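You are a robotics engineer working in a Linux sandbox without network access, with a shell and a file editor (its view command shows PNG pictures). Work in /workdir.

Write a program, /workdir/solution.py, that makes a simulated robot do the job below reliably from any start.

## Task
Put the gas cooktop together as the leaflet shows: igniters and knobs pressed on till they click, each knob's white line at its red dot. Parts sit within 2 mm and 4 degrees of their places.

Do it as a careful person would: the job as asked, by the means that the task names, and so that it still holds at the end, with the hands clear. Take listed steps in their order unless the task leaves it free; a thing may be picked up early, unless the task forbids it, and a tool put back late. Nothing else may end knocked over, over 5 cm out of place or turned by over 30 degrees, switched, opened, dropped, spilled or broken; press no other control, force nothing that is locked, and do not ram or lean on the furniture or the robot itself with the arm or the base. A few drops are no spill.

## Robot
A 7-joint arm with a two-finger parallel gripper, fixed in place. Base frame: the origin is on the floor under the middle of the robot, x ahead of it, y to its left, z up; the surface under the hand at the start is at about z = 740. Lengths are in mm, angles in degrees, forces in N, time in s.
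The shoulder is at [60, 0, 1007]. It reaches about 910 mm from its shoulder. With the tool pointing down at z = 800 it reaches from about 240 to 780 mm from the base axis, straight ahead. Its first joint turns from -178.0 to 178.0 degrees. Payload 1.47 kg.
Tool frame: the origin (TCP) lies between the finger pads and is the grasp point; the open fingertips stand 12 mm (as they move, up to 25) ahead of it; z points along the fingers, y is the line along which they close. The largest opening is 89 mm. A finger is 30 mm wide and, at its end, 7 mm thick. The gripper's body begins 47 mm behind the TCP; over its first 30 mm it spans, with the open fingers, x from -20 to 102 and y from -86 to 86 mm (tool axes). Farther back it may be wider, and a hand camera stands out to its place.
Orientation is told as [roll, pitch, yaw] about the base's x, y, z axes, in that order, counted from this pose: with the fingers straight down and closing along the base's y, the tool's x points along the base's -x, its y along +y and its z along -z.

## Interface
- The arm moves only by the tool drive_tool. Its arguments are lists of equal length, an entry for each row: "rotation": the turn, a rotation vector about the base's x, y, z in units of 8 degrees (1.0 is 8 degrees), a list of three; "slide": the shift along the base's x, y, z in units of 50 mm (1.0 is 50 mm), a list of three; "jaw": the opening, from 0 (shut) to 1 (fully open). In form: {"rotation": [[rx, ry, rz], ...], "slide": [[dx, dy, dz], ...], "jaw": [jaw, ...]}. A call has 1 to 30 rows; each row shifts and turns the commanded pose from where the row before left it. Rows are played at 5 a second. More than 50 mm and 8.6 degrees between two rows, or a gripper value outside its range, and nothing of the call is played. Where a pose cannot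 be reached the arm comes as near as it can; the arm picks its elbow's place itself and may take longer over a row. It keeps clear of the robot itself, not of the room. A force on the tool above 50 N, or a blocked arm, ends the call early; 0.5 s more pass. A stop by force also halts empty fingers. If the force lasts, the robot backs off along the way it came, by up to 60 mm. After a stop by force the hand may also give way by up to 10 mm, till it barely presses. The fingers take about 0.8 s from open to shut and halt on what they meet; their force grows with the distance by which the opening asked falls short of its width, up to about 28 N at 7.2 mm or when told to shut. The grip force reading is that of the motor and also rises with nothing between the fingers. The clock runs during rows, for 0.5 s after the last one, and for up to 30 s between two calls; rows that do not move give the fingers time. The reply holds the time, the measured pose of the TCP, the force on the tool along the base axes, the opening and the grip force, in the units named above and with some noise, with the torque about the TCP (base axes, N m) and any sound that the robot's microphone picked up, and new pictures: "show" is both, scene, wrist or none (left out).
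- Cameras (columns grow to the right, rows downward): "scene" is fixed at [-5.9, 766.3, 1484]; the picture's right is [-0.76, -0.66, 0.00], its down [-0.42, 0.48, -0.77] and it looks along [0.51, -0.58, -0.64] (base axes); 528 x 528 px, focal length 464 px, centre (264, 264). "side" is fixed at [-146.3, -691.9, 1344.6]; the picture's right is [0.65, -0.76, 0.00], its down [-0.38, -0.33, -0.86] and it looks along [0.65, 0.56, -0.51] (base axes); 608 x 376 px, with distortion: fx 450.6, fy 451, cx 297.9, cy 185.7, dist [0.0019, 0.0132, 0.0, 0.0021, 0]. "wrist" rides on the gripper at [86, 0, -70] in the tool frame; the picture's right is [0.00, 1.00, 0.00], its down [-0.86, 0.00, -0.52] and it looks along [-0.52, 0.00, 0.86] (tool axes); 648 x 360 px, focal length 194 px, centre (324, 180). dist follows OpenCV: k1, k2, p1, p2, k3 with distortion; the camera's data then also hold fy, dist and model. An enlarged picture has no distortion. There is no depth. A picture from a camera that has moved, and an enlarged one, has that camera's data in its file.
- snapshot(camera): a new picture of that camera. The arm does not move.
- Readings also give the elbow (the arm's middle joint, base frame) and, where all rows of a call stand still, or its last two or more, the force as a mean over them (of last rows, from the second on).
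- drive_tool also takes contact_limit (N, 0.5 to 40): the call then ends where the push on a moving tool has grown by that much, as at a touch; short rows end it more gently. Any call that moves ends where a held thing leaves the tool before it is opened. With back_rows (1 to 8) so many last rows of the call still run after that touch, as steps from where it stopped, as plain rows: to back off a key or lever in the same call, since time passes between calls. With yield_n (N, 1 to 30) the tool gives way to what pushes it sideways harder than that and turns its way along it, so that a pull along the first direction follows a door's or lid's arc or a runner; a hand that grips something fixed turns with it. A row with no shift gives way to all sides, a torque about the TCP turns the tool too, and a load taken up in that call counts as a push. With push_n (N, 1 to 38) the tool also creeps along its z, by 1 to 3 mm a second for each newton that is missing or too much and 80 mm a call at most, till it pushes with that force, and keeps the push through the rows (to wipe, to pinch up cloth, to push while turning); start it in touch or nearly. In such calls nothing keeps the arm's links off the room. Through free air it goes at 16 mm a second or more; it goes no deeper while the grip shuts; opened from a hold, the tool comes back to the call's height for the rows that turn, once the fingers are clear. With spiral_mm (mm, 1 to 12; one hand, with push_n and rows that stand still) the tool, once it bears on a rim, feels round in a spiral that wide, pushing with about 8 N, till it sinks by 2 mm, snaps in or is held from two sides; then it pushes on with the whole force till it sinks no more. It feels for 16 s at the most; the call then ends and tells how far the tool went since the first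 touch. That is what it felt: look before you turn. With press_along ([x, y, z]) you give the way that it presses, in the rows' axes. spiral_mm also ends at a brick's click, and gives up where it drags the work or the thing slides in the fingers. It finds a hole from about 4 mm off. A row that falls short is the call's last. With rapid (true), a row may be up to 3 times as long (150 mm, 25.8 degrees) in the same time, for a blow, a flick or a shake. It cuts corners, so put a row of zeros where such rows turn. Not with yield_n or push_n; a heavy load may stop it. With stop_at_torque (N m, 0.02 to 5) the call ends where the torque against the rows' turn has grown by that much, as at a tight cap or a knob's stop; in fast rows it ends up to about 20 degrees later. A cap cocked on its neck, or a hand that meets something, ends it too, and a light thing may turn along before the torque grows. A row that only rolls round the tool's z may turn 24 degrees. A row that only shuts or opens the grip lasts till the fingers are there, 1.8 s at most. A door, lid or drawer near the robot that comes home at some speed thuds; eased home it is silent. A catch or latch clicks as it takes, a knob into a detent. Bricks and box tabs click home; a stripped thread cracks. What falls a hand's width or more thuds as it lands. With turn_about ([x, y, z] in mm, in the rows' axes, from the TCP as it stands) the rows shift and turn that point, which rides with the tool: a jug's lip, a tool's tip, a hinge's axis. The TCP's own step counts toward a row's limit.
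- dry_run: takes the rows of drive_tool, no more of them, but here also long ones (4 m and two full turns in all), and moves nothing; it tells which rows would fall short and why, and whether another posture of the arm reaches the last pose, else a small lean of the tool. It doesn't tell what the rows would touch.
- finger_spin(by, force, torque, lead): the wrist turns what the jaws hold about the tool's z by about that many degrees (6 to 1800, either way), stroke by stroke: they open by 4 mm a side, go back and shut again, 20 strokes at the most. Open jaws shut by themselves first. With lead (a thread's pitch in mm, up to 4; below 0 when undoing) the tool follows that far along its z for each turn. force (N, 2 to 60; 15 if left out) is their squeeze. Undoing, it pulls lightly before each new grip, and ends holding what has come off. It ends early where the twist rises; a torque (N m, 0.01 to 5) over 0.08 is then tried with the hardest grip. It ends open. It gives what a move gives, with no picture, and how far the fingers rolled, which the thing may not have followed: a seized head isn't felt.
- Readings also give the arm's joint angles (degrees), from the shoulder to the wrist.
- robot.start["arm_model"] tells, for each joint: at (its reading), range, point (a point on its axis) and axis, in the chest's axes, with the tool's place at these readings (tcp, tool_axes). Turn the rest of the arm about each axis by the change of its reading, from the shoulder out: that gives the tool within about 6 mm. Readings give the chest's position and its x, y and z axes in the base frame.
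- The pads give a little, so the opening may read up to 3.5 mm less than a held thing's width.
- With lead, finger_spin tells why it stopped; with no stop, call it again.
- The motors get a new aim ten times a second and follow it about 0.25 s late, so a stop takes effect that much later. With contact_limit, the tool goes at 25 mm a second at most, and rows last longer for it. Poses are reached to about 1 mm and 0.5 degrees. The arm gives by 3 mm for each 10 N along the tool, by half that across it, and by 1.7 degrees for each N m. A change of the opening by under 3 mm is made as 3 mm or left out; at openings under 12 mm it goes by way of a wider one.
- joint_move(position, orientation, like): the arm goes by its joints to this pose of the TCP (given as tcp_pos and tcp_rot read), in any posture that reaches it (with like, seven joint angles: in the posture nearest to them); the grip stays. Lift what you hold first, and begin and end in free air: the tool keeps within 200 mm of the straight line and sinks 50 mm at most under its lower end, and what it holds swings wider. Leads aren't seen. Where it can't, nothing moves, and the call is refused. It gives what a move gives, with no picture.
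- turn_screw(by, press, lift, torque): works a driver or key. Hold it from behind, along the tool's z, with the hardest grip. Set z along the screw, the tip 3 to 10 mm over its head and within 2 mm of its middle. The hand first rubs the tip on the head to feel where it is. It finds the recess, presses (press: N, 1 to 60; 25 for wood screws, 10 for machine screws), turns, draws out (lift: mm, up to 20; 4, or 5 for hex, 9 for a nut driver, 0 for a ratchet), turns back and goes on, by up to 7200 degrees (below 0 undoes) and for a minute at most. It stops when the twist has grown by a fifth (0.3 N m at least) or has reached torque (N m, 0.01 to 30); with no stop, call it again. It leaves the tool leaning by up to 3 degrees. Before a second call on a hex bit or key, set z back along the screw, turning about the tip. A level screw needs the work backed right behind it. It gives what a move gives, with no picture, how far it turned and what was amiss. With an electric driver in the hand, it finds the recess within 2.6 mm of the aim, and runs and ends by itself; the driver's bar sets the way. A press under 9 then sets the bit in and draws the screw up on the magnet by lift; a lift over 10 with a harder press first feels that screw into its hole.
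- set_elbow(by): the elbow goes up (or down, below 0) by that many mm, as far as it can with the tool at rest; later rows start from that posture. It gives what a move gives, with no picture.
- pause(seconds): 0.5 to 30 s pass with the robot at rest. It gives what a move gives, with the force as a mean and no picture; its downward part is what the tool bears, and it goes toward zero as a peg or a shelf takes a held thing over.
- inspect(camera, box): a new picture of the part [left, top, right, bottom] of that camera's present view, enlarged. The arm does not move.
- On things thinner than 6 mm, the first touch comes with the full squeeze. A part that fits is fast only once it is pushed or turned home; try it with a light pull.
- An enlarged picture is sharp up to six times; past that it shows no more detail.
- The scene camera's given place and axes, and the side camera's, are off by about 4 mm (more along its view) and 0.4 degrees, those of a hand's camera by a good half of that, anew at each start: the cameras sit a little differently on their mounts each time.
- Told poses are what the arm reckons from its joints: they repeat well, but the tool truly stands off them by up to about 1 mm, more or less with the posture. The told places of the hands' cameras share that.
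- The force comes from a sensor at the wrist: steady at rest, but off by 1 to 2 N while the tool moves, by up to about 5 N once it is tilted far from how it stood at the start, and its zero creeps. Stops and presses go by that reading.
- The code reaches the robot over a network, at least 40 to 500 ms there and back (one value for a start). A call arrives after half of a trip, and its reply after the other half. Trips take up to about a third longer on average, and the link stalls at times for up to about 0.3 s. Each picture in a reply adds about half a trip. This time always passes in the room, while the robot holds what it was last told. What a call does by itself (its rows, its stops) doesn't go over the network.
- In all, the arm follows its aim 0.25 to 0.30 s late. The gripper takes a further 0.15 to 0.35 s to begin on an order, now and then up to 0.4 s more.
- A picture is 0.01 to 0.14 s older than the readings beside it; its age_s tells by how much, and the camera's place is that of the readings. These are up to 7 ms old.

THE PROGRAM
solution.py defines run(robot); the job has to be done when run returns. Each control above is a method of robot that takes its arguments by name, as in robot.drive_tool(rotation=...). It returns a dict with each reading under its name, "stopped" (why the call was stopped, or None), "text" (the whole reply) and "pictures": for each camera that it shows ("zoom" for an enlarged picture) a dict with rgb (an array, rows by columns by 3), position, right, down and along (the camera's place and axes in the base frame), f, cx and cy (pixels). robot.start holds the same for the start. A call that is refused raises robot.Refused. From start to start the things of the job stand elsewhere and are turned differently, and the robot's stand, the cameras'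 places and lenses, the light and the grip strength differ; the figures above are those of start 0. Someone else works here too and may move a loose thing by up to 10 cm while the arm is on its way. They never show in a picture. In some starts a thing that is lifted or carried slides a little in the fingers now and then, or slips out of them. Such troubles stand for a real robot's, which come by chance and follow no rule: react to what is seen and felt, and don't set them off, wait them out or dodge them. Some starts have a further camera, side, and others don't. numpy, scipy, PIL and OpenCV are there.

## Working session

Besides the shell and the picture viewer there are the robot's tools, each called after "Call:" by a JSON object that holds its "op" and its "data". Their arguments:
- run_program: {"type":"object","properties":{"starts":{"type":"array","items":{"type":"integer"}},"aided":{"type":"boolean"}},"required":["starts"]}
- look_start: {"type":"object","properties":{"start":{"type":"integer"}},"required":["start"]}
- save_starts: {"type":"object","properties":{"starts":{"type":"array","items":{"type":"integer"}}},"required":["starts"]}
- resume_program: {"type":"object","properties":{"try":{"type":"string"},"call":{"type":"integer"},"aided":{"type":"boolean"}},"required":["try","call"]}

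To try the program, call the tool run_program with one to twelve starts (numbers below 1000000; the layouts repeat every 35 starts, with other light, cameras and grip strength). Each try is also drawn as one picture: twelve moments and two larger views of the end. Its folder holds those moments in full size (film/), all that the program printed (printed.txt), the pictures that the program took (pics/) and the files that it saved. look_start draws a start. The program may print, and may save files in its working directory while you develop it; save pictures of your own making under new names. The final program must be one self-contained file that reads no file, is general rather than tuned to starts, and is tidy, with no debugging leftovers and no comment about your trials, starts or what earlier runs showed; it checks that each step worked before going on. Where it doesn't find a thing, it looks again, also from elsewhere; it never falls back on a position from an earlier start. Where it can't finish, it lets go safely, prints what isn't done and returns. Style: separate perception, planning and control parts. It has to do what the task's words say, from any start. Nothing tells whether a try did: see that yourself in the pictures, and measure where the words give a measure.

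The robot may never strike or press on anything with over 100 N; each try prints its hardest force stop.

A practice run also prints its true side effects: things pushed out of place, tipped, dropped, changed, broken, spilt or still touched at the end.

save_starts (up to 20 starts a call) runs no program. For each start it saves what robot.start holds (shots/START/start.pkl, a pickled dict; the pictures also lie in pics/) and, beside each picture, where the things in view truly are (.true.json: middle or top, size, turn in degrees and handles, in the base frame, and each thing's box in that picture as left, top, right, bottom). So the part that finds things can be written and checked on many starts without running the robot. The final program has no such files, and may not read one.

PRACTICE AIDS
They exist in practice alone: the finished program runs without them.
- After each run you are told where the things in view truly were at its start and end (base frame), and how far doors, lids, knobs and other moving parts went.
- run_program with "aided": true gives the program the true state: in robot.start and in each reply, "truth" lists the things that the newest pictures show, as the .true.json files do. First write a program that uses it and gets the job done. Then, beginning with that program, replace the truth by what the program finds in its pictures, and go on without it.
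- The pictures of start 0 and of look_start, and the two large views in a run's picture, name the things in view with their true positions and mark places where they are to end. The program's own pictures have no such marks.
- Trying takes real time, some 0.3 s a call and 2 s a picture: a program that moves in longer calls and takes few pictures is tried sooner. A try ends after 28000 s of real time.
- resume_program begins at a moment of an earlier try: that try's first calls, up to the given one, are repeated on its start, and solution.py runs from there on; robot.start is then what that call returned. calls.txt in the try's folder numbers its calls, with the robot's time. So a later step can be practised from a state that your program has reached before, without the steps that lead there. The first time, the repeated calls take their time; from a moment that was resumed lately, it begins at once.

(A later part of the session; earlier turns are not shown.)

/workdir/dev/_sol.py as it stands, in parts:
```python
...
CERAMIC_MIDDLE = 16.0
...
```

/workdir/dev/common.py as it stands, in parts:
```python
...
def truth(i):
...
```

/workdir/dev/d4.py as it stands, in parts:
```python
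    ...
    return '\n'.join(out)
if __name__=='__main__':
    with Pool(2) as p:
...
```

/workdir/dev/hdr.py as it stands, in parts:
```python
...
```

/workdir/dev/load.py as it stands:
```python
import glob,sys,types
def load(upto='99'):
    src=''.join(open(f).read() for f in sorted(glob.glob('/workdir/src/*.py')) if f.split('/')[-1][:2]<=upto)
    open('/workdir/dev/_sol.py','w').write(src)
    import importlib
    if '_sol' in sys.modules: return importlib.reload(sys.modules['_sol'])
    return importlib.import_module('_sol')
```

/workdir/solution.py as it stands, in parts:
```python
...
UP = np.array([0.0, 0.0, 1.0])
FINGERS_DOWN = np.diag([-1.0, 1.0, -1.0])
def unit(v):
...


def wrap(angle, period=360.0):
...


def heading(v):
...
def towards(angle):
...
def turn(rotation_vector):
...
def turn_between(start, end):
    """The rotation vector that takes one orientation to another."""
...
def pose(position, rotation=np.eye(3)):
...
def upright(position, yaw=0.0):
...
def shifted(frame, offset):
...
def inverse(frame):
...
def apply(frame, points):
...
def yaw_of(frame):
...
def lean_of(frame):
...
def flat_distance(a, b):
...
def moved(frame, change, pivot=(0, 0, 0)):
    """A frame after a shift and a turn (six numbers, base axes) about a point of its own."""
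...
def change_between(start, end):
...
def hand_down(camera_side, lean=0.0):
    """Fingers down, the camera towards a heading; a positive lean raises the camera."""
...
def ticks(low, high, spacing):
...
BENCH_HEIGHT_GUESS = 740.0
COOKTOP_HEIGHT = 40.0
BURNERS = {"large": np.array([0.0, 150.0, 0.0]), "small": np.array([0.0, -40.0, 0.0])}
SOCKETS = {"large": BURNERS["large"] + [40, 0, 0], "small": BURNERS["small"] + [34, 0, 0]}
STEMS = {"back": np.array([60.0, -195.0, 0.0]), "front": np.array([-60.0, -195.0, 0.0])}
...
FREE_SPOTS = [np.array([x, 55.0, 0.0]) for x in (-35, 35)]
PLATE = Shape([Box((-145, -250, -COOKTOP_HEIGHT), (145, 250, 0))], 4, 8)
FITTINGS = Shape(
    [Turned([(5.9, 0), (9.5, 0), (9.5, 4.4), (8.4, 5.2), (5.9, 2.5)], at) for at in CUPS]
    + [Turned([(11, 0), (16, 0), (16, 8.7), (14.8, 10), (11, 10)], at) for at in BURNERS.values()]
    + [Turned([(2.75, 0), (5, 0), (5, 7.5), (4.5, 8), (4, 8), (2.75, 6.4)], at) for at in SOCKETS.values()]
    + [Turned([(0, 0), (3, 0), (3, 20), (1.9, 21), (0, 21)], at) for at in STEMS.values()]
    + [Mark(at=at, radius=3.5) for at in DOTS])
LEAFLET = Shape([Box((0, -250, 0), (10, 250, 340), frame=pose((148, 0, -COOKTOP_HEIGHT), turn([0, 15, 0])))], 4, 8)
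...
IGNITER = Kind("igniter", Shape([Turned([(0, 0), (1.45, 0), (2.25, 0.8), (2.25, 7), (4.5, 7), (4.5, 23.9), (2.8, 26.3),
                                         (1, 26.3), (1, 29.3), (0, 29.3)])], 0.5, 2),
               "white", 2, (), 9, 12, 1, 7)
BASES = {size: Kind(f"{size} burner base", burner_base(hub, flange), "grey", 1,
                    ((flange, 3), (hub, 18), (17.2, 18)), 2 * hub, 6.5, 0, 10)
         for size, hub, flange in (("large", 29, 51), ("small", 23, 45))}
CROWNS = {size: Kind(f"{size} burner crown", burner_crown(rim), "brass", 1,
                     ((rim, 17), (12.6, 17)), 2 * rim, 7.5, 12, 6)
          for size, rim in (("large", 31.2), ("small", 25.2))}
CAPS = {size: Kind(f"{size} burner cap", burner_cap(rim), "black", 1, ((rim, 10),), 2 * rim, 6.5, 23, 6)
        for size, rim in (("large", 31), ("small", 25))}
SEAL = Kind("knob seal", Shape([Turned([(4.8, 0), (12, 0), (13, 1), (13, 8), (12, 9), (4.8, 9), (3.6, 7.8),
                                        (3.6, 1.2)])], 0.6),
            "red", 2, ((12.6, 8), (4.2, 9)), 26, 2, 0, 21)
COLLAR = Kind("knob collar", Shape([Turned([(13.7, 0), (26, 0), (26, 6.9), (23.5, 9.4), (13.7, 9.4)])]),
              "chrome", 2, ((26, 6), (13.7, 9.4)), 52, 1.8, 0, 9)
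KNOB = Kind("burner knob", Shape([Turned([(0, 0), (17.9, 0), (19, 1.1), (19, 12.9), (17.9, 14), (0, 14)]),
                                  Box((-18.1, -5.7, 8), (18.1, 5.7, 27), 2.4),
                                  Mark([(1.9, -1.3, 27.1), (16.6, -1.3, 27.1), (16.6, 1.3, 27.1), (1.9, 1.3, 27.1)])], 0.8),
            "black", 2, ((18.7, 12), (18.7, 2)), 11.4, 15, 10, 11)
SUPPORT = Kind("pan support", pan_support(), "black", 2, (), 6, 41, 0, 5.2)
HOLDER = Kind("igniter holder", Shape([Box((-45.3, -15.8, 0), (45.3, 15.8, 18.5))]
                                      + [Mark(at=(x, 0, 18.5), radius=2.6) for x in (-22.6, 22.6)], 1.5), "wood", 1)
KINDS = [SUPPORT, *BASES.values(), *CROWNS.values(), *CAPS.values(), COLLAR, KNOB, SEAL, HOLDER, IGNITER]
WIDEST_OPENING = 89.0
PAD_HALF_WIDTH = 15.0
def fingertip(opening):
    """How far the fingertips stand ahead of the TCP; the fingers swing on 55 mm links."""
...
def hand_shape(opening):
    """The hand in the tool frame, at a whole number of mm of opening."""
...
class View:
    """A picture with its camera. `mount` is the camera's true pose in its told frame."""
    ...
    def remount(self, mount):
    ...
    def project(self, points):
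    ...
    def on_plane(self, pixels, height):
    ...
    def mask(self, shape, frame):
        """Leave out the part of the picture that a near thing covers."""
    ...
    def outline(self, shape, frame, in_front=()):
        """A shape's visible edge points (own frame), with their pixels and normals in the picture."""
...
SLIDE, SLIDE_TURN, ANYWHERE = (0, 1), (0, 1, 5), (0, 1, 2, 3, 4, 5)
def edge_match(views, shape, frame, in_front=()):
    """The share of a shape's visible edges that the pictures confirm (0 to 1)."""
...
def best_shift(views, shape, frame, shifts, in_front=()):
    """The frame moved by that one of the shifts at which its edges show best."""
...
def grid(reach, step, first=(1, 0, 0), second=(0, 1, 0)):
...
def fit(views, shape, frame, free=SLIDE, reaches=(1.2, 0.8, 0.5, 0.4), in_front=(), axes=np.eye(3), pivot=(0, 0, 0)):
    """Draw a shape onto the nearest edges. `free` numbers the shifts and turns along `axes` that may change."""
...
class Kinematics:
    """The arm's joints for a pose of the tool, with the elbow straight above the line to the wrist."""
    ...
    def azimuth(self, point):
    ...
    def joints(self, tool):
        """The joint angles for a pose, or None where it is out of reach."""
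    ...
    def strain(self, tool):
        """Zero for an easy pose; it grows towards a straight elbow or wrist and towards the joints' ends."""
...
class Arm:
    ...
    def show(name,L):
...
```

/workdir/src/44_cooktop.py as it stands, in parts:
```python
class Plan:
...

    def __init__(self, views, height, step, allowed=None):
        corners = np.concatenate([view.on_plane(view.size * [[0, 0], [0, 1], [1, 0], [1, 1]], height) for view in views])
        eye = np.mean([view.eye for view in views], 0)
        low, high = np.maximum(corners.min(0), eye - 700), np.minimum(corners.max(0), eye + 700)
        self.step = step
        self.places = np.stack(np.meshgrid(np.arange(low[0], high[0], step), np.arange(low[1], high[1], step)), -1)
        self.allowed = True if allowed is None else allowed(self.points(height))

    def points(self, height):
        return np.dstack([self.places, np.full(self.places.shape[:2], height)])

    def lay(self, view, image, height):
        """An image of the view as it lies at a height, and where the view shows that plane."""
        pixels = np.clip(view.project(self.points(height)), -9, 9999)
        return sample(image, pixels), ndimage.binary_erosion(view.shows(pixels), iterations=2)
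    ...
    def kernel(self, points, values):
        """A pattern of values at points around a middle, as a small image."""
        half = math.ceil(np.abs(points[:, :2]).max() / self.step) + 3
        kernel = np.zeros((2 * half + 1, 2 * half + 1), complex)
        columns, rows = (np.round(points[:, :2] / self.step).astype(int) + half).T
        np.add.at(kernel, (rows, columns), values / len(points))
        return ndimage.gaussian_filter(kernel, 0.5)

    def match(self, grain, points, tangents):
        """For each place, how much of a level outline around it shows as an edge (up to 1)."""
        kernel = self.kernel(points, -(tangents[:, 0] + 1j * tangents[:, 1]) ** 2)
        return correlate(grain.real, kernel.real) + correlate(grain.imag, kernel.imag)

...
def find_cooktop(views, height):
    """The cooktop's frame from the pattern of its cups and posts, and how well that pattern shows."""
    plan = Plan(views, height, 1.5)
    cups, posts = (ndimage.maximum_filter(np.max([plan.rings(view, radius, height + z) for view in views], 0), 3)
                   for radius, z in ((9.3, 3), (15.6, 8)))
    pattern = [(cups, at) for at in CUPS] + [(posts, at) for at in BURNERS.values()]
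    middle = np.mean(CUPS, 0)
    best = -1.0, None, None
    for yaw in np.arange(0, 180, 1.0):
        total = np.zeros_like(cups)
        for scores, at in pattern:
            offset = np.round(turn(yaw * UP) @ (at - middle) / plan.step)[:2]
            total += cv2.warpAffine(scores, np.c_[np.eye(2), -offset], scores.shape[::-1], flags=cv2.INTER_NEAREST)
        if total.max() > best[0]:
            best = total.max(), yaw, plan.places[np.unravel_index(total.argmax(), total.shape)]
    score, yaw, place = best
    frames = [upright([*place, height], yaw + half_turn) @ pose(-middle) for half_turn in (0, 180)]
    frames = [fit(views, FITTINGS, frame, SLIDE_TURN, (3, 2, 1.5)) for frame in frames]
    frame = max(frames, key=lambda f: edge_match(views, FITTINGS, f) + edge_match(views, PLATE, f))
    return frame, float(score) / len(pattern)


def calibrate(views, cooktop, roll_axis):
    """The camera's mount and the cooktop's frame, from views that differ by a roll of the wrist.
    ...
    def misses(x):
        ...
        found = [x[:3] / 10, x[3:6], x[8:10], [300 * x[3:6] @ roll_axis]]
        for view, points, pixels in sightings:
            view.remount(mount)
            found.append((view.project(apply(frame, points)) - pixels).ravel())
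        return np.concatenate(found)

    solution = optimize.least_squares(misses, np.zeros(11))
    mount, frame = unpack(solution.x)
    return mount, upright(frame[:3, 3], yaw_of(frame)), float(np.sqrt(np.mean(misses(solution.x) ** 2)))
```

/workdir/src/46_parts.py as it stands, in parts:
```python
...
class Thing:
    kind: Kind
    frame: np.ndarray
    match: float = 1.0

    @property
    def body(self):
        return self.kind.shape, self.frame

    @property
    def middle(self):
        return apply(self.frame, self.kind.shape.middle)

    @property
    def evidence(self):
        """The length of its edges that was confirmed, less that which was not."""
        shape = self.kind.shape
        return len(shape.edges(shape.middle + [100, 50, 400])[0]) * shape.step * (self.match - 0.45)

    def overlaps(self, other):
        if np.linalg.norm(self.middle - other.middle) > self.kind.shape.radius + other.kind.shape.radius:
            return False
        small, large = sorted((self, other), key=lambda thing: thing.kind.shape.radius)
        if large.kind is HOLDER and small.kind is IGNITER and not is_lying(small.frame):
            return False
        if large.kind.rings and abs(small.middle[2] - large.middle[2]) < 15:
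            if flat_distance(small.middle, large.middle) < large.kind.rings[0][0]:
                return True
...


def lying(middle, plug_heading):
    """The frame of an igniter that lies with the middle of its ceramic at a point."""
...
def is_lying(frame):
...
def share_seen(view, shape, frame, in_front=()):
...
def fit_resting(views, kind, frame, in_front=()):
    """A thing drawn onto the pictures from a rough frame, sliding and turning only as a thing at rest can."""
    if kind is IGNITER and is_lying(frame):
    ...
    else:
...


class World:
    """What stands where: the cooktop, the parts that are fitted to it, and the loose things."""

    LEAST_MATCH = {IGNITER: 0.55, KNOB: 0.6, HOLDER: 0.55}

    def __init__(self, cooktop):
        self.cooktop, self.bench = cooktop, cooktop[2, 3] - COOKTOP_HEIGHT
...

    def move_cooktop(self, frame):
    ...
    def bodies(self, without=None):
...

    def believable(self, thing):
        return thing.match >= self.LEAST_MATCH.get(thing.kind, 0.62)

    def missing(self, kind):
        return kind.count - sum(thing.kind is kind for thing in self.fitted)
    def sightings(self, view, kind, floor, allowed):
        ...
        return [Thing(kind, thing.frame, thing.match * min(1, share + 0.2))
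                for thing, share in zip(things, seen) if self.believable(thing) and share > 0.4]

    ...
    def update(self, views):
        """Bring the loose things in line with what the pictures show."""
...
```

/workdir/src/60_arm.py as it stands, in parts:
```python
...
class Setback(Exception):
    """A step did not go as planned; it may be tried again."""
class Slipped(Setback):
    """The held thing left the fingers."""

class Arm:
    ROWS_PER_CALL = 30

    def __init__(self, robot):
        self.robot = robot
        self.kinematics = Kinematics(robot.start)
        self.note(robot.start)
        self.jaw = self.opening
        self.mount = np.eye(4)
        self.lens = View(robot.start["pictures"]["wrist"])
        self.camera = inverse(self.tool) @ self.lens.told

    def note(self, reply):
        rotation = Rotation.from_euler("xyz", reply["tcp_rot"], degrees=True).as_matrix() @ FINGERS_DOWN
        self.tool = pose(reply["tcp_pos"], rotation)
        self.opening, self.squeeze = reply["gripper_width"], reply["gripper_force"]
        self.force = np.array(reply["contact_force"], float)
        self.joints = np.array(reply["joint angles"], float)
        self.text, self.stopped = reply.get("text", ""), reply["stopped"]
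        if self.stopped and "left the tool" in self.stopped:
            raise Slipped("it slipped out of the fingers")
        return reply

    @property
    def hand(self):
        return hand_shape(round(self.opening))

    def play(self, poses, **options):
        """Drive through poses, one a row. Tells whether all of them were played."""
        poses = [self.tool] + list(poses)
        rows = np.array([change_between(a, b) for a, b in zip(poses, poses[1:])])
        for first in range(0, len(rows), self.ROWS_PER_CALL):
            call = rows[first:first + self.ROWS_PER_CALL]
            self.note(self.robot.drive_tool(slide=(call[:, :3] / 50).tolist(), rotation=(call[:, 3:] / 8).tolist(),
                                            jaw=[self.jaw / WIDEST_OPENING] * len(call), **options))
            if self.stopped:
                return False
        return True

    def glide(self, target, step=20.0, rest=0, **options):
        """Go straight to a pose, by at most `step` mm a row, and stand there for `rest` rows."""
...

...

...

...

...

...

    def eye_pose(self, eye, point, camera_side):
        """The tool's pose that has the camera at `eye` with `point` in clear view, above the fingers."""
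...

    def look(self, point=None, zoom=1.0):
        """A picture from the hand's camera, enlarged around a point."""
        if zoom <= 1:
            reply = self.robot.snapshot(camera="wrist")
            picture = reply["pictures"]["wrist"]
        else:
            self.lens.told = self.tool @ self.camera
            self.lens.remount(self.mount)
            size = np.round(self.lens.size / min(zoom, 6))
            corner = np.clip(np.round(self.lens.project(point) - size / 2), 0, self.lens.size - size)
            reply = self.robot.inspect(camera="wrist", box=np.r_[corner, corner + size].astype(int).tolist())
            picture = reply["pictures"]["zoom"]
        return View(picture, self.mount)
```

```bash
cd /workdir && python - <<'EOF'
s=open('src/44_cooktop.py').read()
i=s.index("    def __init__(self, views, height"); j=s.index("    def points(self")
s=s[:i]+'''    def __init__(self, views, height, step, allowed=None):
        self.step = step
        self.frame = upright(views[0].eye * [1, 1, 0], yaw_of(views[0].frame))
        corners = [view.on_plane(view.size * [[0, 0], [0, 1], [1, 0], [1, 1]], height) for view in views]
        corners = np.clip(apply(inverse(self.frame), np.concatenate(corners)), -800, 800)
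        xs, ys = (np.arange(low, high, step) for low, high in zip(corners.min(0)[:2], corners.max(0)[:2]))
        self.places = apply(self.frame, np.stack(np.meshgrid(xs, ys, [0.0]), -1)[:, :, 0])[..., :2]
        self.allowed = True if allowed is None else allowed(self.points(height))

    def cells(self, offsets):
        """Offsets of the base frame in (columns, rows)."""
        return (offsets @ self.frame[:3, :3])[..., :2] / self.step

'''+s[j:]
s=s.replace('''        half = math.ceil(np.abs(points[:, :2]).max() / self.step) + 3
        kernel = np.zeros((2 * half + 1, 2 * half + 1), complex)
        columns, rows = (np.round(points[:, :2] / self.step).astype(int) + half).T
''','''        cells = np.round(self.cells(points)).astype(int)
        half = np.abs(cells).max() + 3
        kernel = np.zeros((2 * half + 1, 2 * half + 1), complex)
        columns, rows = (cells + half).T
''')
s=s.replace("-(tangents[:, 0] + 1j * tangents[:, 1]) ** 2","-(unit(self.cells(tangents)) @ [1, 1j]) ** 2")
s=s.replace("np.round(turn(yaw * UP) @ (at - middle) / plan.step)[:2]","np.round(plan.cells(turn(yaw * UP) @ (at - middle)))")
s=s.replace('''    return mount, upright(frame[:3, 3], yaw_of(frame)), float(np.sqrt(np.mean(misses(solution.x) ** 2)))
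''','''    return mount, upright(frame[:3, 3], yaw_of(frame)), float(np.sqrt(np.mean(misses(solution.x) ** 2)))


def refit_cooktop(views, cooktop, in_front):
    """The cooktop as near pictures show it, with how well it matches and how many of its edge points show."""
    middle = views[0].on_plane(views[0].size / 2, cooktop[2, 3])
    pivot = apply(inverse(cooktop), middle)
    frame = best_shift(views, FITTINGS, cooktop, grid(5, 0.7), in_front)
    frame = fit(views, FITTINGS, frame, SLIDE_TURN, (2, 1.2), in_front, pivot=pivot)
    frame = fit(views, FITTINGS, frame, (0, 1, 2, 5), (0.8, 0.6, 0.5), in_front, pivot=pivot)
    shown = sum(len(view.outline(FITTINGS, frame, in_front)[0]) for view in views)
    return frame, edge_match(views, FITTINGS, frame, in_front), shown
''')
open('src/44_cooktop.py','w').write(s)
s=open('src/46_parts.py').read()
s=s.replace('''    LEAST_MATCH = {IGNITER: 0.55, KNOB: 0.6, HOLDER: 0.55}

''','')
s=s.replace('''    def believable(self, thing):
        return thing.match >= self.LEAST_MATCH.get(thing.kind, 0.62)

''','')
s=s.replace("self.believable(thing)","thing.believable")
s=s.replace('''    def overlaps(self''','''    @property
    def believable(self):
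        if self.kind is IGNITER:
            return self.match > (0.66 if is_lying(self.frame) else 0.5)
        return self.match > (0.52 if self.kind is HOLDER else 0.62)

    def overlaps(self''')
s=s.replace('''class World:''','''def fit_held(views, kind, frame, tool, hand):
    """A held part drawn onto the pictures: it may have slid along the pads and tipped between them."""
    shape, in_front = kind.shape, [(hand, tool)]
    across = tool[:3, 1]
    axes = np.c_[unit(np.cross(across, frame[:3, 2])), across, frame[:3, 2]]
    spin = (5,) if kind.period else ()

    def refined(start, free):
        found = fit(views, shape, start, free, (1.2, 0.8, 0.5, 0.4), in_front, axes, shape.middle)
        return Thing(kind, found, edge_match(views, shape, found, in_front))

    steady = refined(best_shift(views, shape, frame, ticks(-3, 3, 0.3)[:, None] * axes[:, 0], in_front), (0, 1) + spin)
    lifted = refined(steady.frame, (0, 1, 2) + spin)
    shifts = grid(9, 0.75, axes[:, 0], axes[:, 2])
    tipped = [moved(frame, np.r_[0, 0, 0, angle * across], shape.middle) for angle in (0, -4, 4, -8, 8, -13, 13, -19, 19)]
    starts = sorted((best_shift(views, shape, start, shifts, in_front) for start in tipped),
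                    key=lambda start: -edge_match(views, shape, start, in_front))
    slid = max((refined(start, (0, 1, 2, 4) + spin) for start in starts[:3]), key=lambda thing: thing.match)
    #DBG say('  held', *[f'{t.match:.2f} {np.round(np.kron(np.eye(2),axes.T)@change_between(frame,t.frame),1)}' for t in (steady,lifted,slid)])
    if slid.match > max(steady.match, lifted.match) + 0.04:
        return slid
    if lifted.match > steady.match + 0.03:
        return lifted
    return Thing(kind, moved(steady.frame, change_between(steady.frame, lifted.frame) / 2), steady.match)


class World:''')
open('src/46_parts.py','w').write(s)
EOF
cat > src/52_planning.py <<'EOF'
def clearance(tool, opening, bodies):
    """The least distance between the hand and the bodies. The top of the plate is a floor, not an obstacle."""
    skin = apply(tool, hand_shape(round(opening)).skin)
    least = 10.0
    for shape, frame in bodies:
        points = apply(inverse(frame), skin)
        near = np.linalg.norm(points - shape.middle, axis=1) < shape.radius + least
        if shape is PLATE:
            near &= points[:, 2] < -0.3
        if near.any():
            least = min(least, shape.distance(points[near], least).min())
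    return least


@dataclass
class Grip:
    """A way to hold a part."""

    tool: np.ndarray        # the tool's pose in the part's frame
    width: float
    cost: float = 0.0


@dataclass
class Handling:
    """A grip, and where the part is taken and put with it."""

    grip: Grip
    opening: float
    start: np.ndarray
    goal: np.ndarray
    cost: float

    @property
    def tool(self):
        return self.start @ self.grip.tool


def fingertips_at(point, rotation, width):
    return pose(point - fingertip(width) * rotation[:, 2], rotation)


def upright_grips(kind):
    """The grips on a part that stands as it is fitted."""
    if kind is SUPPORT:
        return [Grip(fingertips_at(np.array([0.15 * lean - 46, 0, kind.grip_level - 0.1 * lean]), hand_down(0, lean), 6),
                     6, (lean / 25) ** 2) for lean in (0, 10, 18, 25, 32, 40)]

    def grips(sides, width, level, lowest, cost):
        for side, lean, offset in itertools.product(sides, (0, 10, 20), (0, -4, 4, -8, 8)):
            height = max(level, lowest + PAD_HALF_WIDTH * math.sin(math.radians(lean)))
            yield Grip(fingertips_at(offset * towards(side) + height * UP, hand_down(side, lean), width), width,
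                       cost + (lean / 9) ** 2 + (offset / 5) ** 2)

    every_side = np.arange(0, 360, 10)
    if kind is KNOB:
        return [*grips((0, 180), kind.width, kind.grip_level, 15, 0), *grips(every_side, 38, 3, 1.5, 3)]
    lowest = 5.5 if kind in BASES.values() else 9 if kind is IGNITER else 1.2
    return list(grips(every_side if kind.period else [0], kind.width, kind.grip_level, lowest, 0))


def lying_grips():
    """The grips from above on a lying igniter: by its sides, or else by its ends."""
    back = inverse(lying(4.5 * UP, 0))
    by_sides = [Grip(back @ fingertips_at(along * towards(side), hand_down(side), 9), 9, (along / 7) ** 2)
                for side in (0, 180) for along in (0, -5, 5, -10, 10, -14, 14)]
    by_ends = [Grip(back @ fingertips_at(along * towards(side) + [1.35, 0, 0], hand_down(side), 29.3), 29.3,
                    4 + (along / 7) ** 2) for side in (90, 270) for along in (0, -5, 5, -9, 9, -12, 12)]
    return by_sides + by_ends


def raising_grip():
    """The slanted grip on a lying igniter, with a corner of the pads, that lets a quarter turn stand it up."""
    rotation = hand_down(0, 60)
    corner = np.array([-3.0, 0, 0])
    return Grip(inverse(lying(4.5 * UP, 0)) @ fingertips_at(corner + PAD_HALF_WIDTH * rotation[:, 0], rotation, 9), 9)


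def alike_frames(kind, frame):
    """All the frames in which an upright part is the same as in this one."""
    return [frame @ upright((0, 0, 0), yaw) for yaw in np.arange(0, 360, kind.period or 10)]


def best_stand(kinematics, grip, frames, bodies, gaps):
    """The best of the part's frames for a grip, as (cost, opening, frame); `gaps` are per finger."""
    best = np.inf, None, None
    for frame in sorted(frames, key=lambda f: abs(kinematics.roll(f @ grip.tool))):
        tool = frame @ grip.tool
        roll_cost = (kinematics.roll(tool) / 150) ** 2
        if roll_cost >= best[0]:
            break
        room, opening = max((min(gap, clearance(tool, grip.width + 2 * gap, bodies)), grip.width + 2 * gap)
                            for gap in gaps)
        cost = roll_cost + (3 / room - 3 / max(gaps)) * 4 if room > 0.9 else np.inf
        if cost < best[0]:
            cost += max(kinematics.strain(tool), kinematics.strain(shifted(tool, 70 * UP)))
        if cost < best[0]:
            best = cost, opening, frame
    return best


def plan_handling(kinematics, grips, starts, goals, bodies):
    """The easiest way to take a part in one of its `starts` and put it in one of the `goals`, or None."""
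    best, least = None, np.inf
    for grip in sorted(grips, key=lambda g: g.cost):
        if grip.cost >= least:
            break
        put_cost, _, goal = best_stand(kinematics, grip, goals, bodies, (3,))
        if grip.cost + put_cost >= least:
            continue
        take_cost, opening, start = best_stand(kinematics, grip, starts, bodies, (6, 4, 2.5, 1.6))
        if grip.cost + put_cost + take_cost < least:
            least = grip.cost + put_cost + take_cost
            best = Handling(grip, opening, start, goal, least)
    return best


class Skyline:
    """How high the things are, seen from above and widened by a margin."""

    CELL, REACH, MARGIN = 5.0, 1200.0, 12.0

    def __init__(self, bodies, floor):
        size = round(2 * self.REACH / self.CELL)
        self.heights = np.full((size, size), floor)
        points = np.concatenate([apply(frame, shape.skin) for shape, frame in bodies])
        np.maximum.at(self.heights, self.cells(points), points[:, 2])
        self.heights = ndimage.grey_dilation(self.heights, size=7)

    def cells(self, points):
        return tuple(np.clip((points[:, :2] + self.REACH) / self.CELL, 0, len(self.heights) - 1).astype(int).T)

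    def lift(self, points):
        """How far points must rise to be clear of everything."""
        return float((self.heights[self.cells(points)] + self.MARGIN - points[:, 2]).max())


def paced(poses, step):
    """A line of poses cut into rows that start and end gently."""
    changes = [change_between(a, b) for a, b in zip(poses, poses[1:])]
    clock = np.cumsum([0] + [max(np.linalg.norm(c[:3]) / step, np.linalg.norm(c[3:]) / 8, 1e-6) for c in changes])
    if clock[-1] < 0.01:
        return []
    pace = np.convolve(np.ones(math.ceil(clock[-1])), np.ones(3))
    rows = []
    for moment in clock[-1] * np.cumsum(pace) / pace.sum():
        i = min(np.searchsorted(clock, moment, "right"), len(changes)) - 1
        rows.append(moved(poses[i], changes[i] * (moment - clock[i]) / (clock[i + 1] - clock[i])))
    return rows


def plan_route(kinematics, skyline, start, goal, skin, corners, step):
    """Rows that go up, across and down, no higher than the things on the way make it needful.

    `skin` holds the points of the hand and its load (tool frame); the way may go by one of the `corners`.
    """
    sides = [heading(frame[:3, 1]) + 90 for frame in (start, goal)]
    leans = [hand_down(side).T @ frame[:3, :3] for side, frame in zip(sides, (start, goal))]
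    swing = (wrap(kinematics.azimuth(goal[:3, 3]) - kinematics.azimuth(start[:3, 3]))
             + kinematics.roll(goal) - kinematics.roll(start))
    tip = turn_between(*leans)

    def track(via):
        stations = np.array([start[:3, 3], *via, goal[:3, 3]])
        lengths = np.cumsum([0] + [flat_distance(a, b) + 1e-3 for a, b in zip(stations, stations[1:])])
        count = math.ceil(max(lengths[-1] / 12, (abs(swing) + np.linalg.norm(tip)) / 5)) + 1
        shares = np.linspace(0, 1, count)
        places = np.c_[np.array([np.interp(shares * lengths[-1], lengths, stations[:, i]) for i in (0, 1)]).T,
                       start[2, 3] + shares * (goal[2, 3] - start[2, 3])]
        poses = [pose(place, hand_down(sides[0] + share * swing) @ turn(share * tip) @ leans[0])
                 for place, share in zip(places, shares)]
        needed = places[:, 2] + [max(0.0, skyline.lift(apply(p, skin))) for p in poses]
        needed = ndimage.maximum_filter1d(needed, 5)
        heights = (needed - 8 * np.abs(np.arange(count) - np.arange(count)[:, None])).max(1)
        nearest = min(flat_distance(place, kinematics.shoulder) for place in places)
        cost = lengths[-1] + 4 * heights.max() + 20 * max(0, 230 - nearest)
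        return cost, [shifted(p, (height - p[2, 3]) * UP) for p, height in zip(poses, heights)]

    across = min((track(via) for via in [[]] + [[corner] for corner in corners]), key=lambda found: found[0])[1]
    return paced([start, across[0]], step / 2) + paced(across, step) + paced([across[-1], goal], step / 2)


EOF
python - <<'EOF'
s=open('/workdir/src/60_arm.py').read()
i=s.index("class Arm:"); j=s.index("    def eye_pose")
s=s[:i]+'''class Arm:
    """`tool` is the measured pose of the tool and `aim` the commanded one, around which it settles."""

    ROWS_PER_CALL = 30

    def __init__(self, robot):
        self.robot = robot
        self.kinematics = Kinematics(robot.start)
        self.note(robot.start)
        self.aim, self.jaw = self.tool, self.opening
        self.mount = np.eye(4)
        self.lens = View(robot.start["pictures"]["wrist"])
        self.camera = inverse(self.tool) @ self.lens.told
        self.clicked = False

    def note(self, reply):
        rotation = Rotation.from_euler("xyz", reply["tcp_rot"], degrees=True).as_matrix() @ FINGERS_DOWN
        self.tool = pose(reply["tcp_pos"], rotation)
        self.opening, self.squeeze = reply["gripper_width"], reply["gripper_force"]
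        self.force = np.array(reply["contact_force"], float)
        self.joints = np.array(reply["joint angles"], float)
        self.stopped = reply["stopped"] or ""
        if "click" in reply.get("text", ""):
            self.clicked = True
        #DBG if set(reply)-KEYS: say('    extra',{k:reply[k] for k in set(reply)-KEYS})
        #DBG if self.stopped and 'as was asked' not in self.stopped: say('    STOP',self.stopped)
        if "left the tool" in self.stopped:
            self.aim = self.tool
            raise Slipped("it slipped out of the fingers")

    @property
    def hand(self):
        return hand_shape(round(self.opening))

    def play(self, poses, **options):
        """Drive through poses, one a row. Tells whether all of them were played."""
        for first in range(0, len(poses), self.ROWS_PER_CALL):
            line = [self.aim] + poses[first:first + self.ROWS_PER_CALL]
            rows = np.array([change_between(a, b) for a, b in zip(line, line[1:])])
            self.note(self.robot.drive_tool(slide=(rows[:, :3] / 50).tolist(), rotation=(rows[:, 3:] / 8).tolist(),
                                            jaw=[self.jaw / WIDEST_OPENING] * len(rows), **options))
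            if "on the row's line" in self.stopped:
                way = unit(line[-1][:3, 3] - line[0][:3, 3])
                self.aim = shifted(line[0], way * (way @ (self.tool[:3, 3] - line[0][:3, 3])))
                return False
            self.aim = line[-1]
            miss = change_between(self.tool, self.aim)
            if self.stopped or max(np.linalg.norm(miss[:3]), np.linalg.norm(miss[3:])) > 3 + 0.4 * np.linalg.norm(self.force):
                #DBG say('    SHORT',np.round(miss,1),self.joints,self.force)
                self.aim = self.tool
                return False
        return True

    def follow(self, poses):
        if not self.play(poses):
            raise Setback("the arm did not get where it was sent")

    def glide(self, target, step=12.0):
        self.follow(paced([self.aim, target], step))

    def touch(self, target, limit=3.0, step=0.8):
        """Creep towards a pose. Tells whether something was met on the way."""
        change = change_between(self.aim, target)
        count = max(1, math.ceil(np.linalg.norm(change[:3]) / step))
        return not self.play([moved(self.aim, change * (i + 1) / count) for i in range(count)], contact_limit=limit)

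    def rest(self, seconds=0.5):
        self.note(self.robot.pause(seconds=seconds))

    def set_jaw(self, opening):
        self.jaw = float(np.clip(opening, 0, WIDEST_OPENING))
        self.play([self.aim] * 4)

    def go_by_joints(self, target):
        """Go to a pose in the plain posture; rows let the elbow wander from it."""
        angles = Rotation.from_matrix(target[:3, :3] @ FINGERS_DOWN).as_euler("xyz", degrees=True)
        self.note(self.robot.joint_move(position=target[:3, 3].tolist(), orientation=angles.tolist(),
                                        like=self.kinematics.joints(target).tolist()))
        self.aim = self.tool if self.stopped else target

    def straighten(self):
        plain = self.kinematics.joints(self.aim)
        if plain is not None and np.abs(plain - self.joints).max() > 15:
            #DBG say('    straighten',self.joints)
            self.go_by_joints(self.aim)

'''+s[j:]
i=s.index("    def look(self")
s=s[:i]+'''    def look(self, point=None, zoom=1.0):
        """A picture from the hand's camera, enlarged around a point, with the hand masked out."""
        if zoom <= 1:
            picture = self.robot.snapshot(camera="wrist")["pictures"]["wrist"]
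        else:
            self.lens.told = self.tool @ self.camera
            self.lens.remount(self.mount)
            size = np.round(self.lens.size / min(zoom, 6))
            corner = np.clip(np.round(self.lens.project(point) - size / 2), 0, self.lens.size - size)
            box = np.r_[corner, corner + size].astype(int).tolist()
            picture = self.robot.inspect(camera="wrist", box=box)["pictures"]["zoom"]
        view = View(picture, self.mount)
        view.mask(self.hand, self.tool)
        #DBG keep(self,view)
        return view


'''
open('/workdir/src/60_arm.py','w').write(s)
EOF
cat > src/70_job.py <<'EOF'
# ----------------------------------------------------------------------------
# Control: looking around
# ----------------------------------------------------------------------------

def locate_cooktop(arm):
    """Look around from high up until the cooktop shows; gives its frame."""
    kinematics, height = arm.kinematics, BENCH_HEIGHT_GUESS + COOKTOP_HEIGHT
    ahead, views = kinematics.azimuth(arm.tool[:3, 3]), []
    for turns in ((-35, 0, 35), (70, 105), (-70, -105)):
        for side in ahead + np.array(turns):
            point = kinematics.shoulder * [1, 1, 0] + 500 * towards(side) + height * UP
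            target = arm.eye_pose(point - 60 * towards(side) + 480 * UP, point, side)
            if abs(wrap(side)) < 160:
                arm.go_by_joints(target)
                views.append(arm.look(point, 2))
        for rise in (0, -20, 20, -40, 40):
            frame, score = find_cooktop(views[-3:], height + rise)
            if score > 0.7:
                return fit(views[-3:], FITTINGS, frame, (0, 1, 2, 5), (3, 2, 1.5))
    raise Setback("the cooktop is not to be seen")


def measure_cooktop(arm, cooktop):
    """Feel how high the plate is, then find the camera's mount and the cooktop's frame together."""
    spot, yaw = apply(cooktop, np.mean(FREE_SPOTS, 0)), yaw_of(cooktop)
    above = pose(spot + 110 * UP, hand_down(yaw))
    arm.set_jaw(14)
    arm.go_by_joints(shifted(above, 50 * UP))
    arm.glide(shifted(above, (fingertip(14) - 95) * UP), 25)
    if not arm.touch(shifted(arm.aim, -35 * UP)):
        raise Setback("the plate is not where it was seen")
    arm.rest()
    cooktop = shifted(cooktop, (arm.tool[2, 3] - fingertip(arm.opening) - cooktop[2, 3]) * UP)
    arm.glide(above, 25)
    views = []
    for roll in (-105, -35, 35, 105):
        arm.go_by_joints(pose(above[:3, 3], hand_down(yaw + roll)))
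        views.append(arm.look())
    arm.mount, cooktop, miss = calibrate(views, cooktop, arm.camera[2, :3])
    #DBG say('CAL',arm.mount[:3,3],turn_between(np.eye(3),arm.mount[:3,:3]),cooktop[:3,3],yaw_of(cooktop),miss)
    arm.glide(shifted(arm.aim, 80 * UP), 25)
    return cooktop


class Worker:
    """Moves the arm among the things, and keeps the world up to date."""

    def __init__(self, arm, world):
        self.arm, self.world, self.kinematics = arm, world, arm.kinematics
        self.load = None

    def travel(self, target):
        arm, world = self.arm, self.world
        skin = np.concatenate([hand_shape(round(opening)).skin[::2] for opening in (arm.opening, max(arm.jaw, arm.opening))])
        if self.load:
            skin = np.concatenate([skin, apply(self.load.frame, self.load.kind.shape.skin)])
        corners = [apply(world.cooktop, (x, y, 0)) for x in (-100, -20) for y in (-370, -250, 0, 250, 370)]
        arm.follow(plan_route(self.kinematics, Skyline(world.bodies(), world.bench), arm.aim, target, skin, corners,
                              24 if self.load else 42))

    def survey(self, aside=0.0):
        """Look over the whole bench; `aside` shifts the camera, for a fresh angle."""
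        arm, yaw = self.arm, yaw_of(self.world.cooktop)
        bench = upright(self.kinematics.shoulder * [1, 1, 0] + self.world.bench * UP, yaw)
        left = [(720, 420, 520), (540, 450, 470), (370, 400, 380)]
        tiles = left + [(370, 0, 370)] + [(x, -y, eye) for x, y, eye in left[::-1]]
        self.travel(pose(apply(bench, (400, 100, 380)), hand_down(yaw)))
        views = []
        for x, y, eye in tiles:
            point = apply(bench, (x, y, 0))
            arm.go_by_joints(arm.eye_pose(apply(bench, (eye, 0.9 * y + aside, 500)), point, yaw))
            views.append(arm.look(point, 3))
        self.world.update(views)
        #DBG say('SURVEY',[(t.kind.name,round(t.match,2)) for t in self.world.loose])

    def view_from_above(self, point, height, zoom, attempt=0):
        """Look down at a point; each further attempt does so from another side."""
        outward = self.kinematics.azimuth(point)
        eye = point + height * UP + (0.35 * height * towards(outward + 60 + 120 * attempt) if attempt else 0)
        skyline = Skyline(self.world.bodies(), self.world.bench)
        options = [(self.arm.eye_pose(eye - back * towards(outward), point, outward + roll), abs(roll) / 60 + back / 40)
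                   for roll in (0, -45, 45, -90, 90) for back in (0, 50, 100, 150, 200)]
        options = [(shifted(target, max(0, skyline.lift(apply(target, self.arm.hand.skin)) + 30) * UP), cost)
                   for target, cost in options]
        target = min(options, key=lambda option: option[1] + self.kinematics.strain(option[0]))[0]
        self.travel(target)
        self.arm.straighten()
        return self.arm.look(point, zoom)

    def find(self, kind):
        """A loose part of a kind, freshly seen from close by."""
        world = self.world
        for aside in (None, 100, -100):
            if aside is not None:
                self.survey(aside)
            for attempt in range(4):
                known = [thing for thing in world.loose if thing.kind is kind]
                if not known:
                    break
                point = max(known, key=lambda thing: thing.match).middle
                self.arm.jaw = WIDEST_OPENING
                view = self.view_from_above(point, 330 if kind is SUPPORT else 250, 1.8 if kind is SUPPORT else 2, attempt)
                before = list(world.loose)
                world.update([view])
                seen = [thing for thing in world.loose if thing.kind is kind and thing not in before
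                        and share_seen(view, *thing.body, [(PLATE, world.cooktop)]) > 0.8]
                if seen:
                    return max(seen, key=lambda thing: thing.match - flat_distance(thing.middle, point) / 500)
        raise Setback("it is not to be seen")

    def sight_cooktop(self):
        """Correct the cooktop's frame by a picture from where the hand is."""
        arm, world = self.arm, self.world
        view = arm.look()
        in_front = [thing.body for thing in world.fitted]
        if self.load:
            view.mask(self.load.kind.shape, arm.tool @ self.load.frame)
        frame, match, shown = refit_cooktop([view], world.cooktop, in_front)
        #DBG say('  cooktop',round(match,2),shown,np.round(change_between(world.cooktop,frame)[[0,1,2,5]],2))
        if match < 0.45 or shown < 150:
            raise Setback("the cooktop is not where it was")
        world.move_cooktop(frame)

    def zoom_on(self, thing):
        distance = np.linalg.norm(thing.middle - apply(self.arm.tool, self.arm.camera[:3, 3]))
        return self.arm.look(thing.middle, max(1.01, 0.85 * distance / (thing.kind.shape.radius + 15)))

    def take(self, thing, handling):
        """Grip a loose part as planned."""
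        arm, world, kind, grip = self.arm, self.world, thing.kind, handling.grip
        #DBG say(' take',kind.name,np.round(thing.middle,1),f'm {thing.match:.2f} cost {handling.cost:.1f} open {handling.opening} w {grip.width} grip',np.round(grip.tool[:3,3],1),'lean',round(180-lean_of(handling.tool)),'roll',round(self.kinematics.roll(handling.tool)),round(self.kinematics.roll(handling.goal@grip.tool)))
        arm.jaw = max(handling.opening, 14)
        self.travel(shifted(handling.tool, 55 * UP))
        tool = handling.tool
        in_front = [body for body in world.bodies(thing) if body[0] is not LEAFLET]
        view = self.zoom_on(thing)
        if share_seen(view, *thing.body, in_front) > 0.5:
            seen = fit_resting([view], kind, thing.frame, in_front)
            #DBG say('  again',round(seen.match,2),np.round(change_between(thing.frame,seen.frame)[[0,1,5]],1))
            if seen.match < 0.5:
                raise Setback("it has been moved")
            tool = seen.frame @ inverse(thing.frame) @ tool
            thing.frame = seen.frame
        arm.jaw = handling.opening
        arm.glide(shifted(tool, 32 * UP))
        on_floor = kind is IGNITER and is_lying(thing.frame)
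        met = arm.touch(shifted(tool, 5 * UP), 3, 2) or arm.touch(shifted(tool, -3 * on_floor * UP))
        #DBG say('  down',met,np.round(change_between(tool,arm.tool)[:3],1),arm.force)
        if met and arm.tool[2, 3] > tool[2, 3] + 2.5:
            raise Setback("the fingers met something on the way down")
        arm.set_jaw(0)
        #DBG say('  shut',arm.opening,arm.squeeze,arm.force)
        if not -4 < arm.opening - grip.width < 1.5:
            arm.set_jaw(handling.opening)
            raise Setback("the fingers did not close on it")
        in_hand = inverse(arm.tool) @ thing.frame
        middle = apply(in_hand, (0, 0, CERAMIC_MIDDLE) if on_floor else grip.tool[:3, 3] * [0, 0, 1])
        world.loose.remove(thing)
        self.load = Thing(kind, shifted(in_hand, -middle[1] * np.array([0, 1, 0])))

    def sight_load(self):
        """Correct the held part's pose in the hand by a picture."""
        arm, kind = self.arm, self.load.kind
        held = Thing(kind, arm.tool @ self.load.frame)
        view = self.zoom_on(held)
        view.masked[:] = 0
        seen = fit_held([view], kind, held.frame, arm.tool, arm.hand)
        if seen.match < 0.35:
            raise Setback("the part does not show in the fingers")
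        self.load.frame = inverse(arm.tool) @ seen.frame

    def holding_at(self, frame):
        """The tool's pose that has the held part in a frame."""
        if not self.load.kind.period and not is_lying(frame):
            frame = frame @ upright((0, 0, 0), -yaw_of(inverse(self.arm.aim @ self.load.frame) @ frame))
        return frame @ inverse(self.load.frame)

    def let_go(self):
        arm = self.arm
        load, self.load = self.load, None
        thing = Thing(load.kind, arm.tool @ load.frame)
        arm.set_jaw(max(arm.opening + 7, 15))
        arm.glide(shifted(arm.aim, 55 * UP))
        return thing

    def put(self, goal):
        """Set the held part into its place; `goal` is its frame there, in the cooktop's frame."""
        arm, world, kind = self.arm, self.world, self.load.kind
        hover = (kind.entry - kind.seat + 7) * UP
        self.travel(shifted(world.cooktop @ goal @ inverse(self.load.frame), hover))
        self.sight_cooktop()
        self.sight_load()
        seated = self.holding_at(world.cooktop @ goal)
        arm.glide(shifted(seated, hover), 5)
        arm.clicked = False
        met = arm.touch(shifted(seated, -3 * UP), 5, 1)
        #DBG arm.rest(); say('  put',met,np.round(change_between(seated,arm.tool),1),arm.force,arm.clicked)
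        if kind.clicks:
            for k in range(30):
                arm.play([shifted(arm.aim, -0.5 * UP)])
                #DBG say('   push',np.round(change_between(seated,arm.tool),1),round(arm.aim[2,3]-seated[2,3],1),arm.force,arm.clicked)
                if arm.clicked or arm.force[2] > 42:
                    break
            arm.glide(shifted(arm.aim, (arm.tool[2, 3] - arm.aim[2, 3]) * UP), 3)
        thing = self.let_go()
        thing.frame = world.cooktop @ goal
        world.fitted.append(thing)
        view = self.zoom_on(thing)
        seen = fit_resting([view], kind, thing.frame, [t.body for t in world.fitted[:-1]] + [(FITTINGS, world.cooktop)])
        #DBG say('  check',round(seen.match,2),np.round(change_between(thing.frame,seen.frame)[[0,1,5]],1))

    def stage_igniter(self, thing):
        """Lay an igniter on the plate, where there is room for the slanted grip."""
        arm, world = self.arm, self.world
        goals = [world.cooktop @ lying(FREE_SPOTS[0] + 4.5 * UP, side) for side in (-90, 90)]
        handling = plan_handling(self.kinematics, lying_grips(), [thing.frame], goals, world.bodies(thing))
        if handling is None:
            raise Setback("there is no room to grip it")
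        self.take(thing, handling)
        laid = handling.goal @ inverse(self.load.frame)
        self.travel(shifted(laid, 6 * UP))
        arm.touch(shifted(laid, -3 * UP))
        thing = self.let_go()
        thing.frame = handling.goal
        self.sight_cooktop()
        thing = fit_resting([self.zoom_on(thing)], IGNITER, thing.frame)
        #DBG say('  staged',round(thing.match,2),np.round(change_between(handling.goal,thing.frame)[:3],1),round(heading(-thing.frame[:3,2])))
        world.loose.append(thing)
        return thing

    def install(self, kind, at):
        world = self.world
        thing = self.find(kind)
        goals = alike_frames(kind, world.cooktop @ pose(at + kind.seat * UP))
        if is_lying(thing.frame):
            thing = self.stage_igniter(thing)
            grips, starts = [raising_grip()], [thing.frame]
        else:
            grips, starts = upright_grips(kind), alike_frames(kind, thing.frame)
        handling = plan_handling(self.kinematics, grips, starts, goals, world.bodies(thing))
        if handling is None:
            raise Setback("there is no room to grip it")
        thing.frame = handling.start
        goal = inverse(world.cooktop) @ handling.goal
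        self.take(thing, handling)
        self.put(goal)


STEPS = ([(IGNITER, at) for at in SOCKETS.values()]
         + [(parts[size], at) for parts in (BASES, CROWNS, CAPS) for size, at in BURNERS.items()]
         + [(kind, at) for kind in (SEAL, COLLAR, KNOB) for at in STEMS.values()]
         + [(SUPPORT, at) for at in BURNERS.values()])


def run(robot):
    arm = Arm(robot)
    world = World(measure_cooktop(arm, locate_cooktop(arm)))
    worker = Worker(arm, world)
    worker.survey()
    for kind, at in STEPS:
        for attempt in range(3):
            try:
                worker.install(kind, at)
                break
            except Setback as trouble:
                print(kind.name, trouble)
                #DBG say('SETBACK',kind.name,trouble)
                if worker.load:
                    worker.let_go()
EOF
cat > dev/dbg.py <<'EOF'


import pickle, time
np.set_printoptions(precision=2, suppress=True, linewidth=200)
KEYS = {'stopped','clock','tcp_pos','tcp_rot','contact_force','wrist_torque','gripper_width','gripper_force','joint angles','elbow','chest position','chest axes','text','pictures','arm_model','truth','mean force',"joints allow a turn about the tool's z of"}
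SHOTS = []
CALLS = [0]
def say(*a):
    with open('out.txt', 'a') as f: f.write(f'{CALLS[0]:3d} ' + ' '.join(map(str, a)) + '\n')
def keep(arm, view):
    import sys
    fr = sys._getframe(2); tag = fr.f_code.co_name + '<' + fr.f_back.f_code.co_name
    w = fr.f_locals.get('self'); load = getattr(w, 'load', None); world = getattr(w, 'world', None)
    SHOTS.append(dict(call=CALLS[0], tag=tag, tool=arm.tool.copy(), opening=arm.opening, mount=arm.mount.copy(),
                      load=load and (load.kind.name, load.frame.copy()), cooktop=world and world.cooktop.copy(),
                      fitted=world and [(t.kind.name, t.frame.copy()) for t in world.fitted],
                      loose=world and [(t.kind.name, t.frame.copy(), t.match) for t in world.loose]))
    pickle.dump(SHOTS, open('shots.pkl', 'wb'))
class Counted:
    def __init__(s, r): s.r = r; s.start = r.start; s.Refused = r.Refused
    def __getattr__(s, n):
        f = getattr(s.r, n)
        def g(**k):
            CALLS[0] += 1
            return f(**k)
        return g
_run = run
def run(robot):
    t = time.process_time()
    _run(Counted(robot))
    say('END cpu', round(time.process_time() - t))
EOF
cat > build.sh <<'EOF'
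#!/bin/bash
# usage: build.sh [final]
cd /workdir
if [ "$1" = final ]; then cat src/*.py | grep -v '^ *#DBG ' > solution.py
else (cat src/*.py | sed 's/^\( *\)#DBG /\1/'; cat dev/dbg.py) > solution.py; fi
python -c "import ast;ast.parse(open('solution.py').read())"
EOF
chmod +x build.sh; ./build.sh; cd dev; cat > p1.py <<'EOF'
from hdr import *
import time,sys
from multiprocessing import Pool
PL=pickle.load(open('plates.pkl','rb')) if glob.glob('plates.pkl') else {}
def world(i):
    s=start(i); T=truth(i); K=Kinematics(s)
    sup=[np.array(t['centre']) for t in T if t['name']=='pan support']
    yaw=round(K.azimuth(np.mean(sup,0))/45)*45; B=upright([60,0,0],yaw)
    if i not in PL:
        sc=View(s['pictures']['scene']); best=None
        fs=[B@pose([510,y,780]) for y in np.arange(-70,71,2)]
        PL[i]=max(fs,key=lambda f:edge_match([sc],PLATE,f))
    W=World(PL[i])
    for t in T:
        k=[k for k in KINDS if k.name==t['name']][0]; c=np.array(t['centre'],float)
        f=upright([c[0],c[1],740],t['yaw']+90)
        if k is IGNITER: f=pose([c[0],c[1],751.5]) if c[2]>750 else lying([c[0],c[1],744.5],t['yaw'])
        W.loose.append(Thing(k,f))
    return K,W
def work(i):
    K,W=world(i); out=[]; t0=time.time()
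    for kind,at in STEPS:
        th=[t for t in W.loose if t.kind is kind][0]
        goals=alike_frames(kind,W.cooktop@pose(at+kind.seat*UP))
        if is_lying(th.frame):
            g=[W.cooktop@lying(FREE_SPOTS[0]+4.5*UP,s) for s in (-90,90)]
            h=plan_handling(K,lying_grips(),[th.frame],g,W.bodies(th))
            if h is None or h.cost>4: out.append(f'lay:{h and round(h.cost,1)}')
            h=plan_handling(K,[raising_grip()],[g[0] if h is None else h.goal],goals,W.bodies(th))
        else: h=plan_handling(K,upright_grips(kind),alike_frames(kind,th.frame),goals,W.bodies(th))
        if h is None or h.cost>3: out.append(f'{kind.name}:{h and (round(h.cost,1),round(180-lean_of(h.tool)),h.opening-h.grip.width)}')
        W.loose.remove(th); W.fitted.append(Thing(kind,goals[0]))
    return f'{i} {time.time()-t0:.0f}s '+' | '.join(out)
if __name__=='__main__':
    with Pool(2) as p:
        for o in p.imap(work,range(35)): print(o)
EOF
export OMP_NUM_THREADS=1 OPENBLAS_NUM_THREADS=1; time python p1.py 2>&1 | sed 's/np.float64//g'
```

```text
0 2s lay:4.2
1 5s lay:9.1 | burner knob:((3.3), 0, 12)
2 23s lay:4.7 | lay:None | knob seal:None | knob collar:((4.7), 0, 8) | burner knob:None
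3 27s knob seal:((6.2), 0, 5.0) | knob collar:None | burner knob:None
4 8s knob seal:((4.4), 0, 8)
5 5s burner knob:((4.9), 0, 12)
6 3s 
7 3s lay:None
8 6s burner knob:((3.5), 0, 11.999999999999998)
9 4s 
10 3s 
11 6s lay:5.7
12 9s lay:None | lay:None | knob seal:((3.2), 0, 12) | burner knob:((3.7), 0, 11.999999999999998)
13 25s lay:6.6 | knob seal:None | knob collar:None | burner knob:(3.2, 0, 12) | burner knob:((6.4), 0, 7.999999999999998)
14 2s 
15 3s lay:4.6
16 4s 
17 4s lay:None
18 3s 
19 8s burner knob:(3.5, 0, 12) | burner knob:((6.0), 0, 12)
20 4s lay:None
21 3s 
22 4s lay:7.9 | burner knob:((3.4), 0, 11.999999999999998)
23 2s burner knob:((3.6), 0, 11.999999999999998)
24 5s lay:7.1 | burner knob:((3.6), 0, 12)
25 4s lay:5.6
26 5s 
27 4s 
28 4s lay:9.1
29 3s lay:None
30 6s lay:5.8 | burner knob:((3.5), 0, 11.999999999999998)
31 3s 
32 8s lay:7.3 | burner knob:((3.7), 0, 12) | pan support:None
33 4s lay:4.7 | lay:4.4
34 1s 
real	1m50.181s
user	2m35.669s
sys	0m0.460s
```

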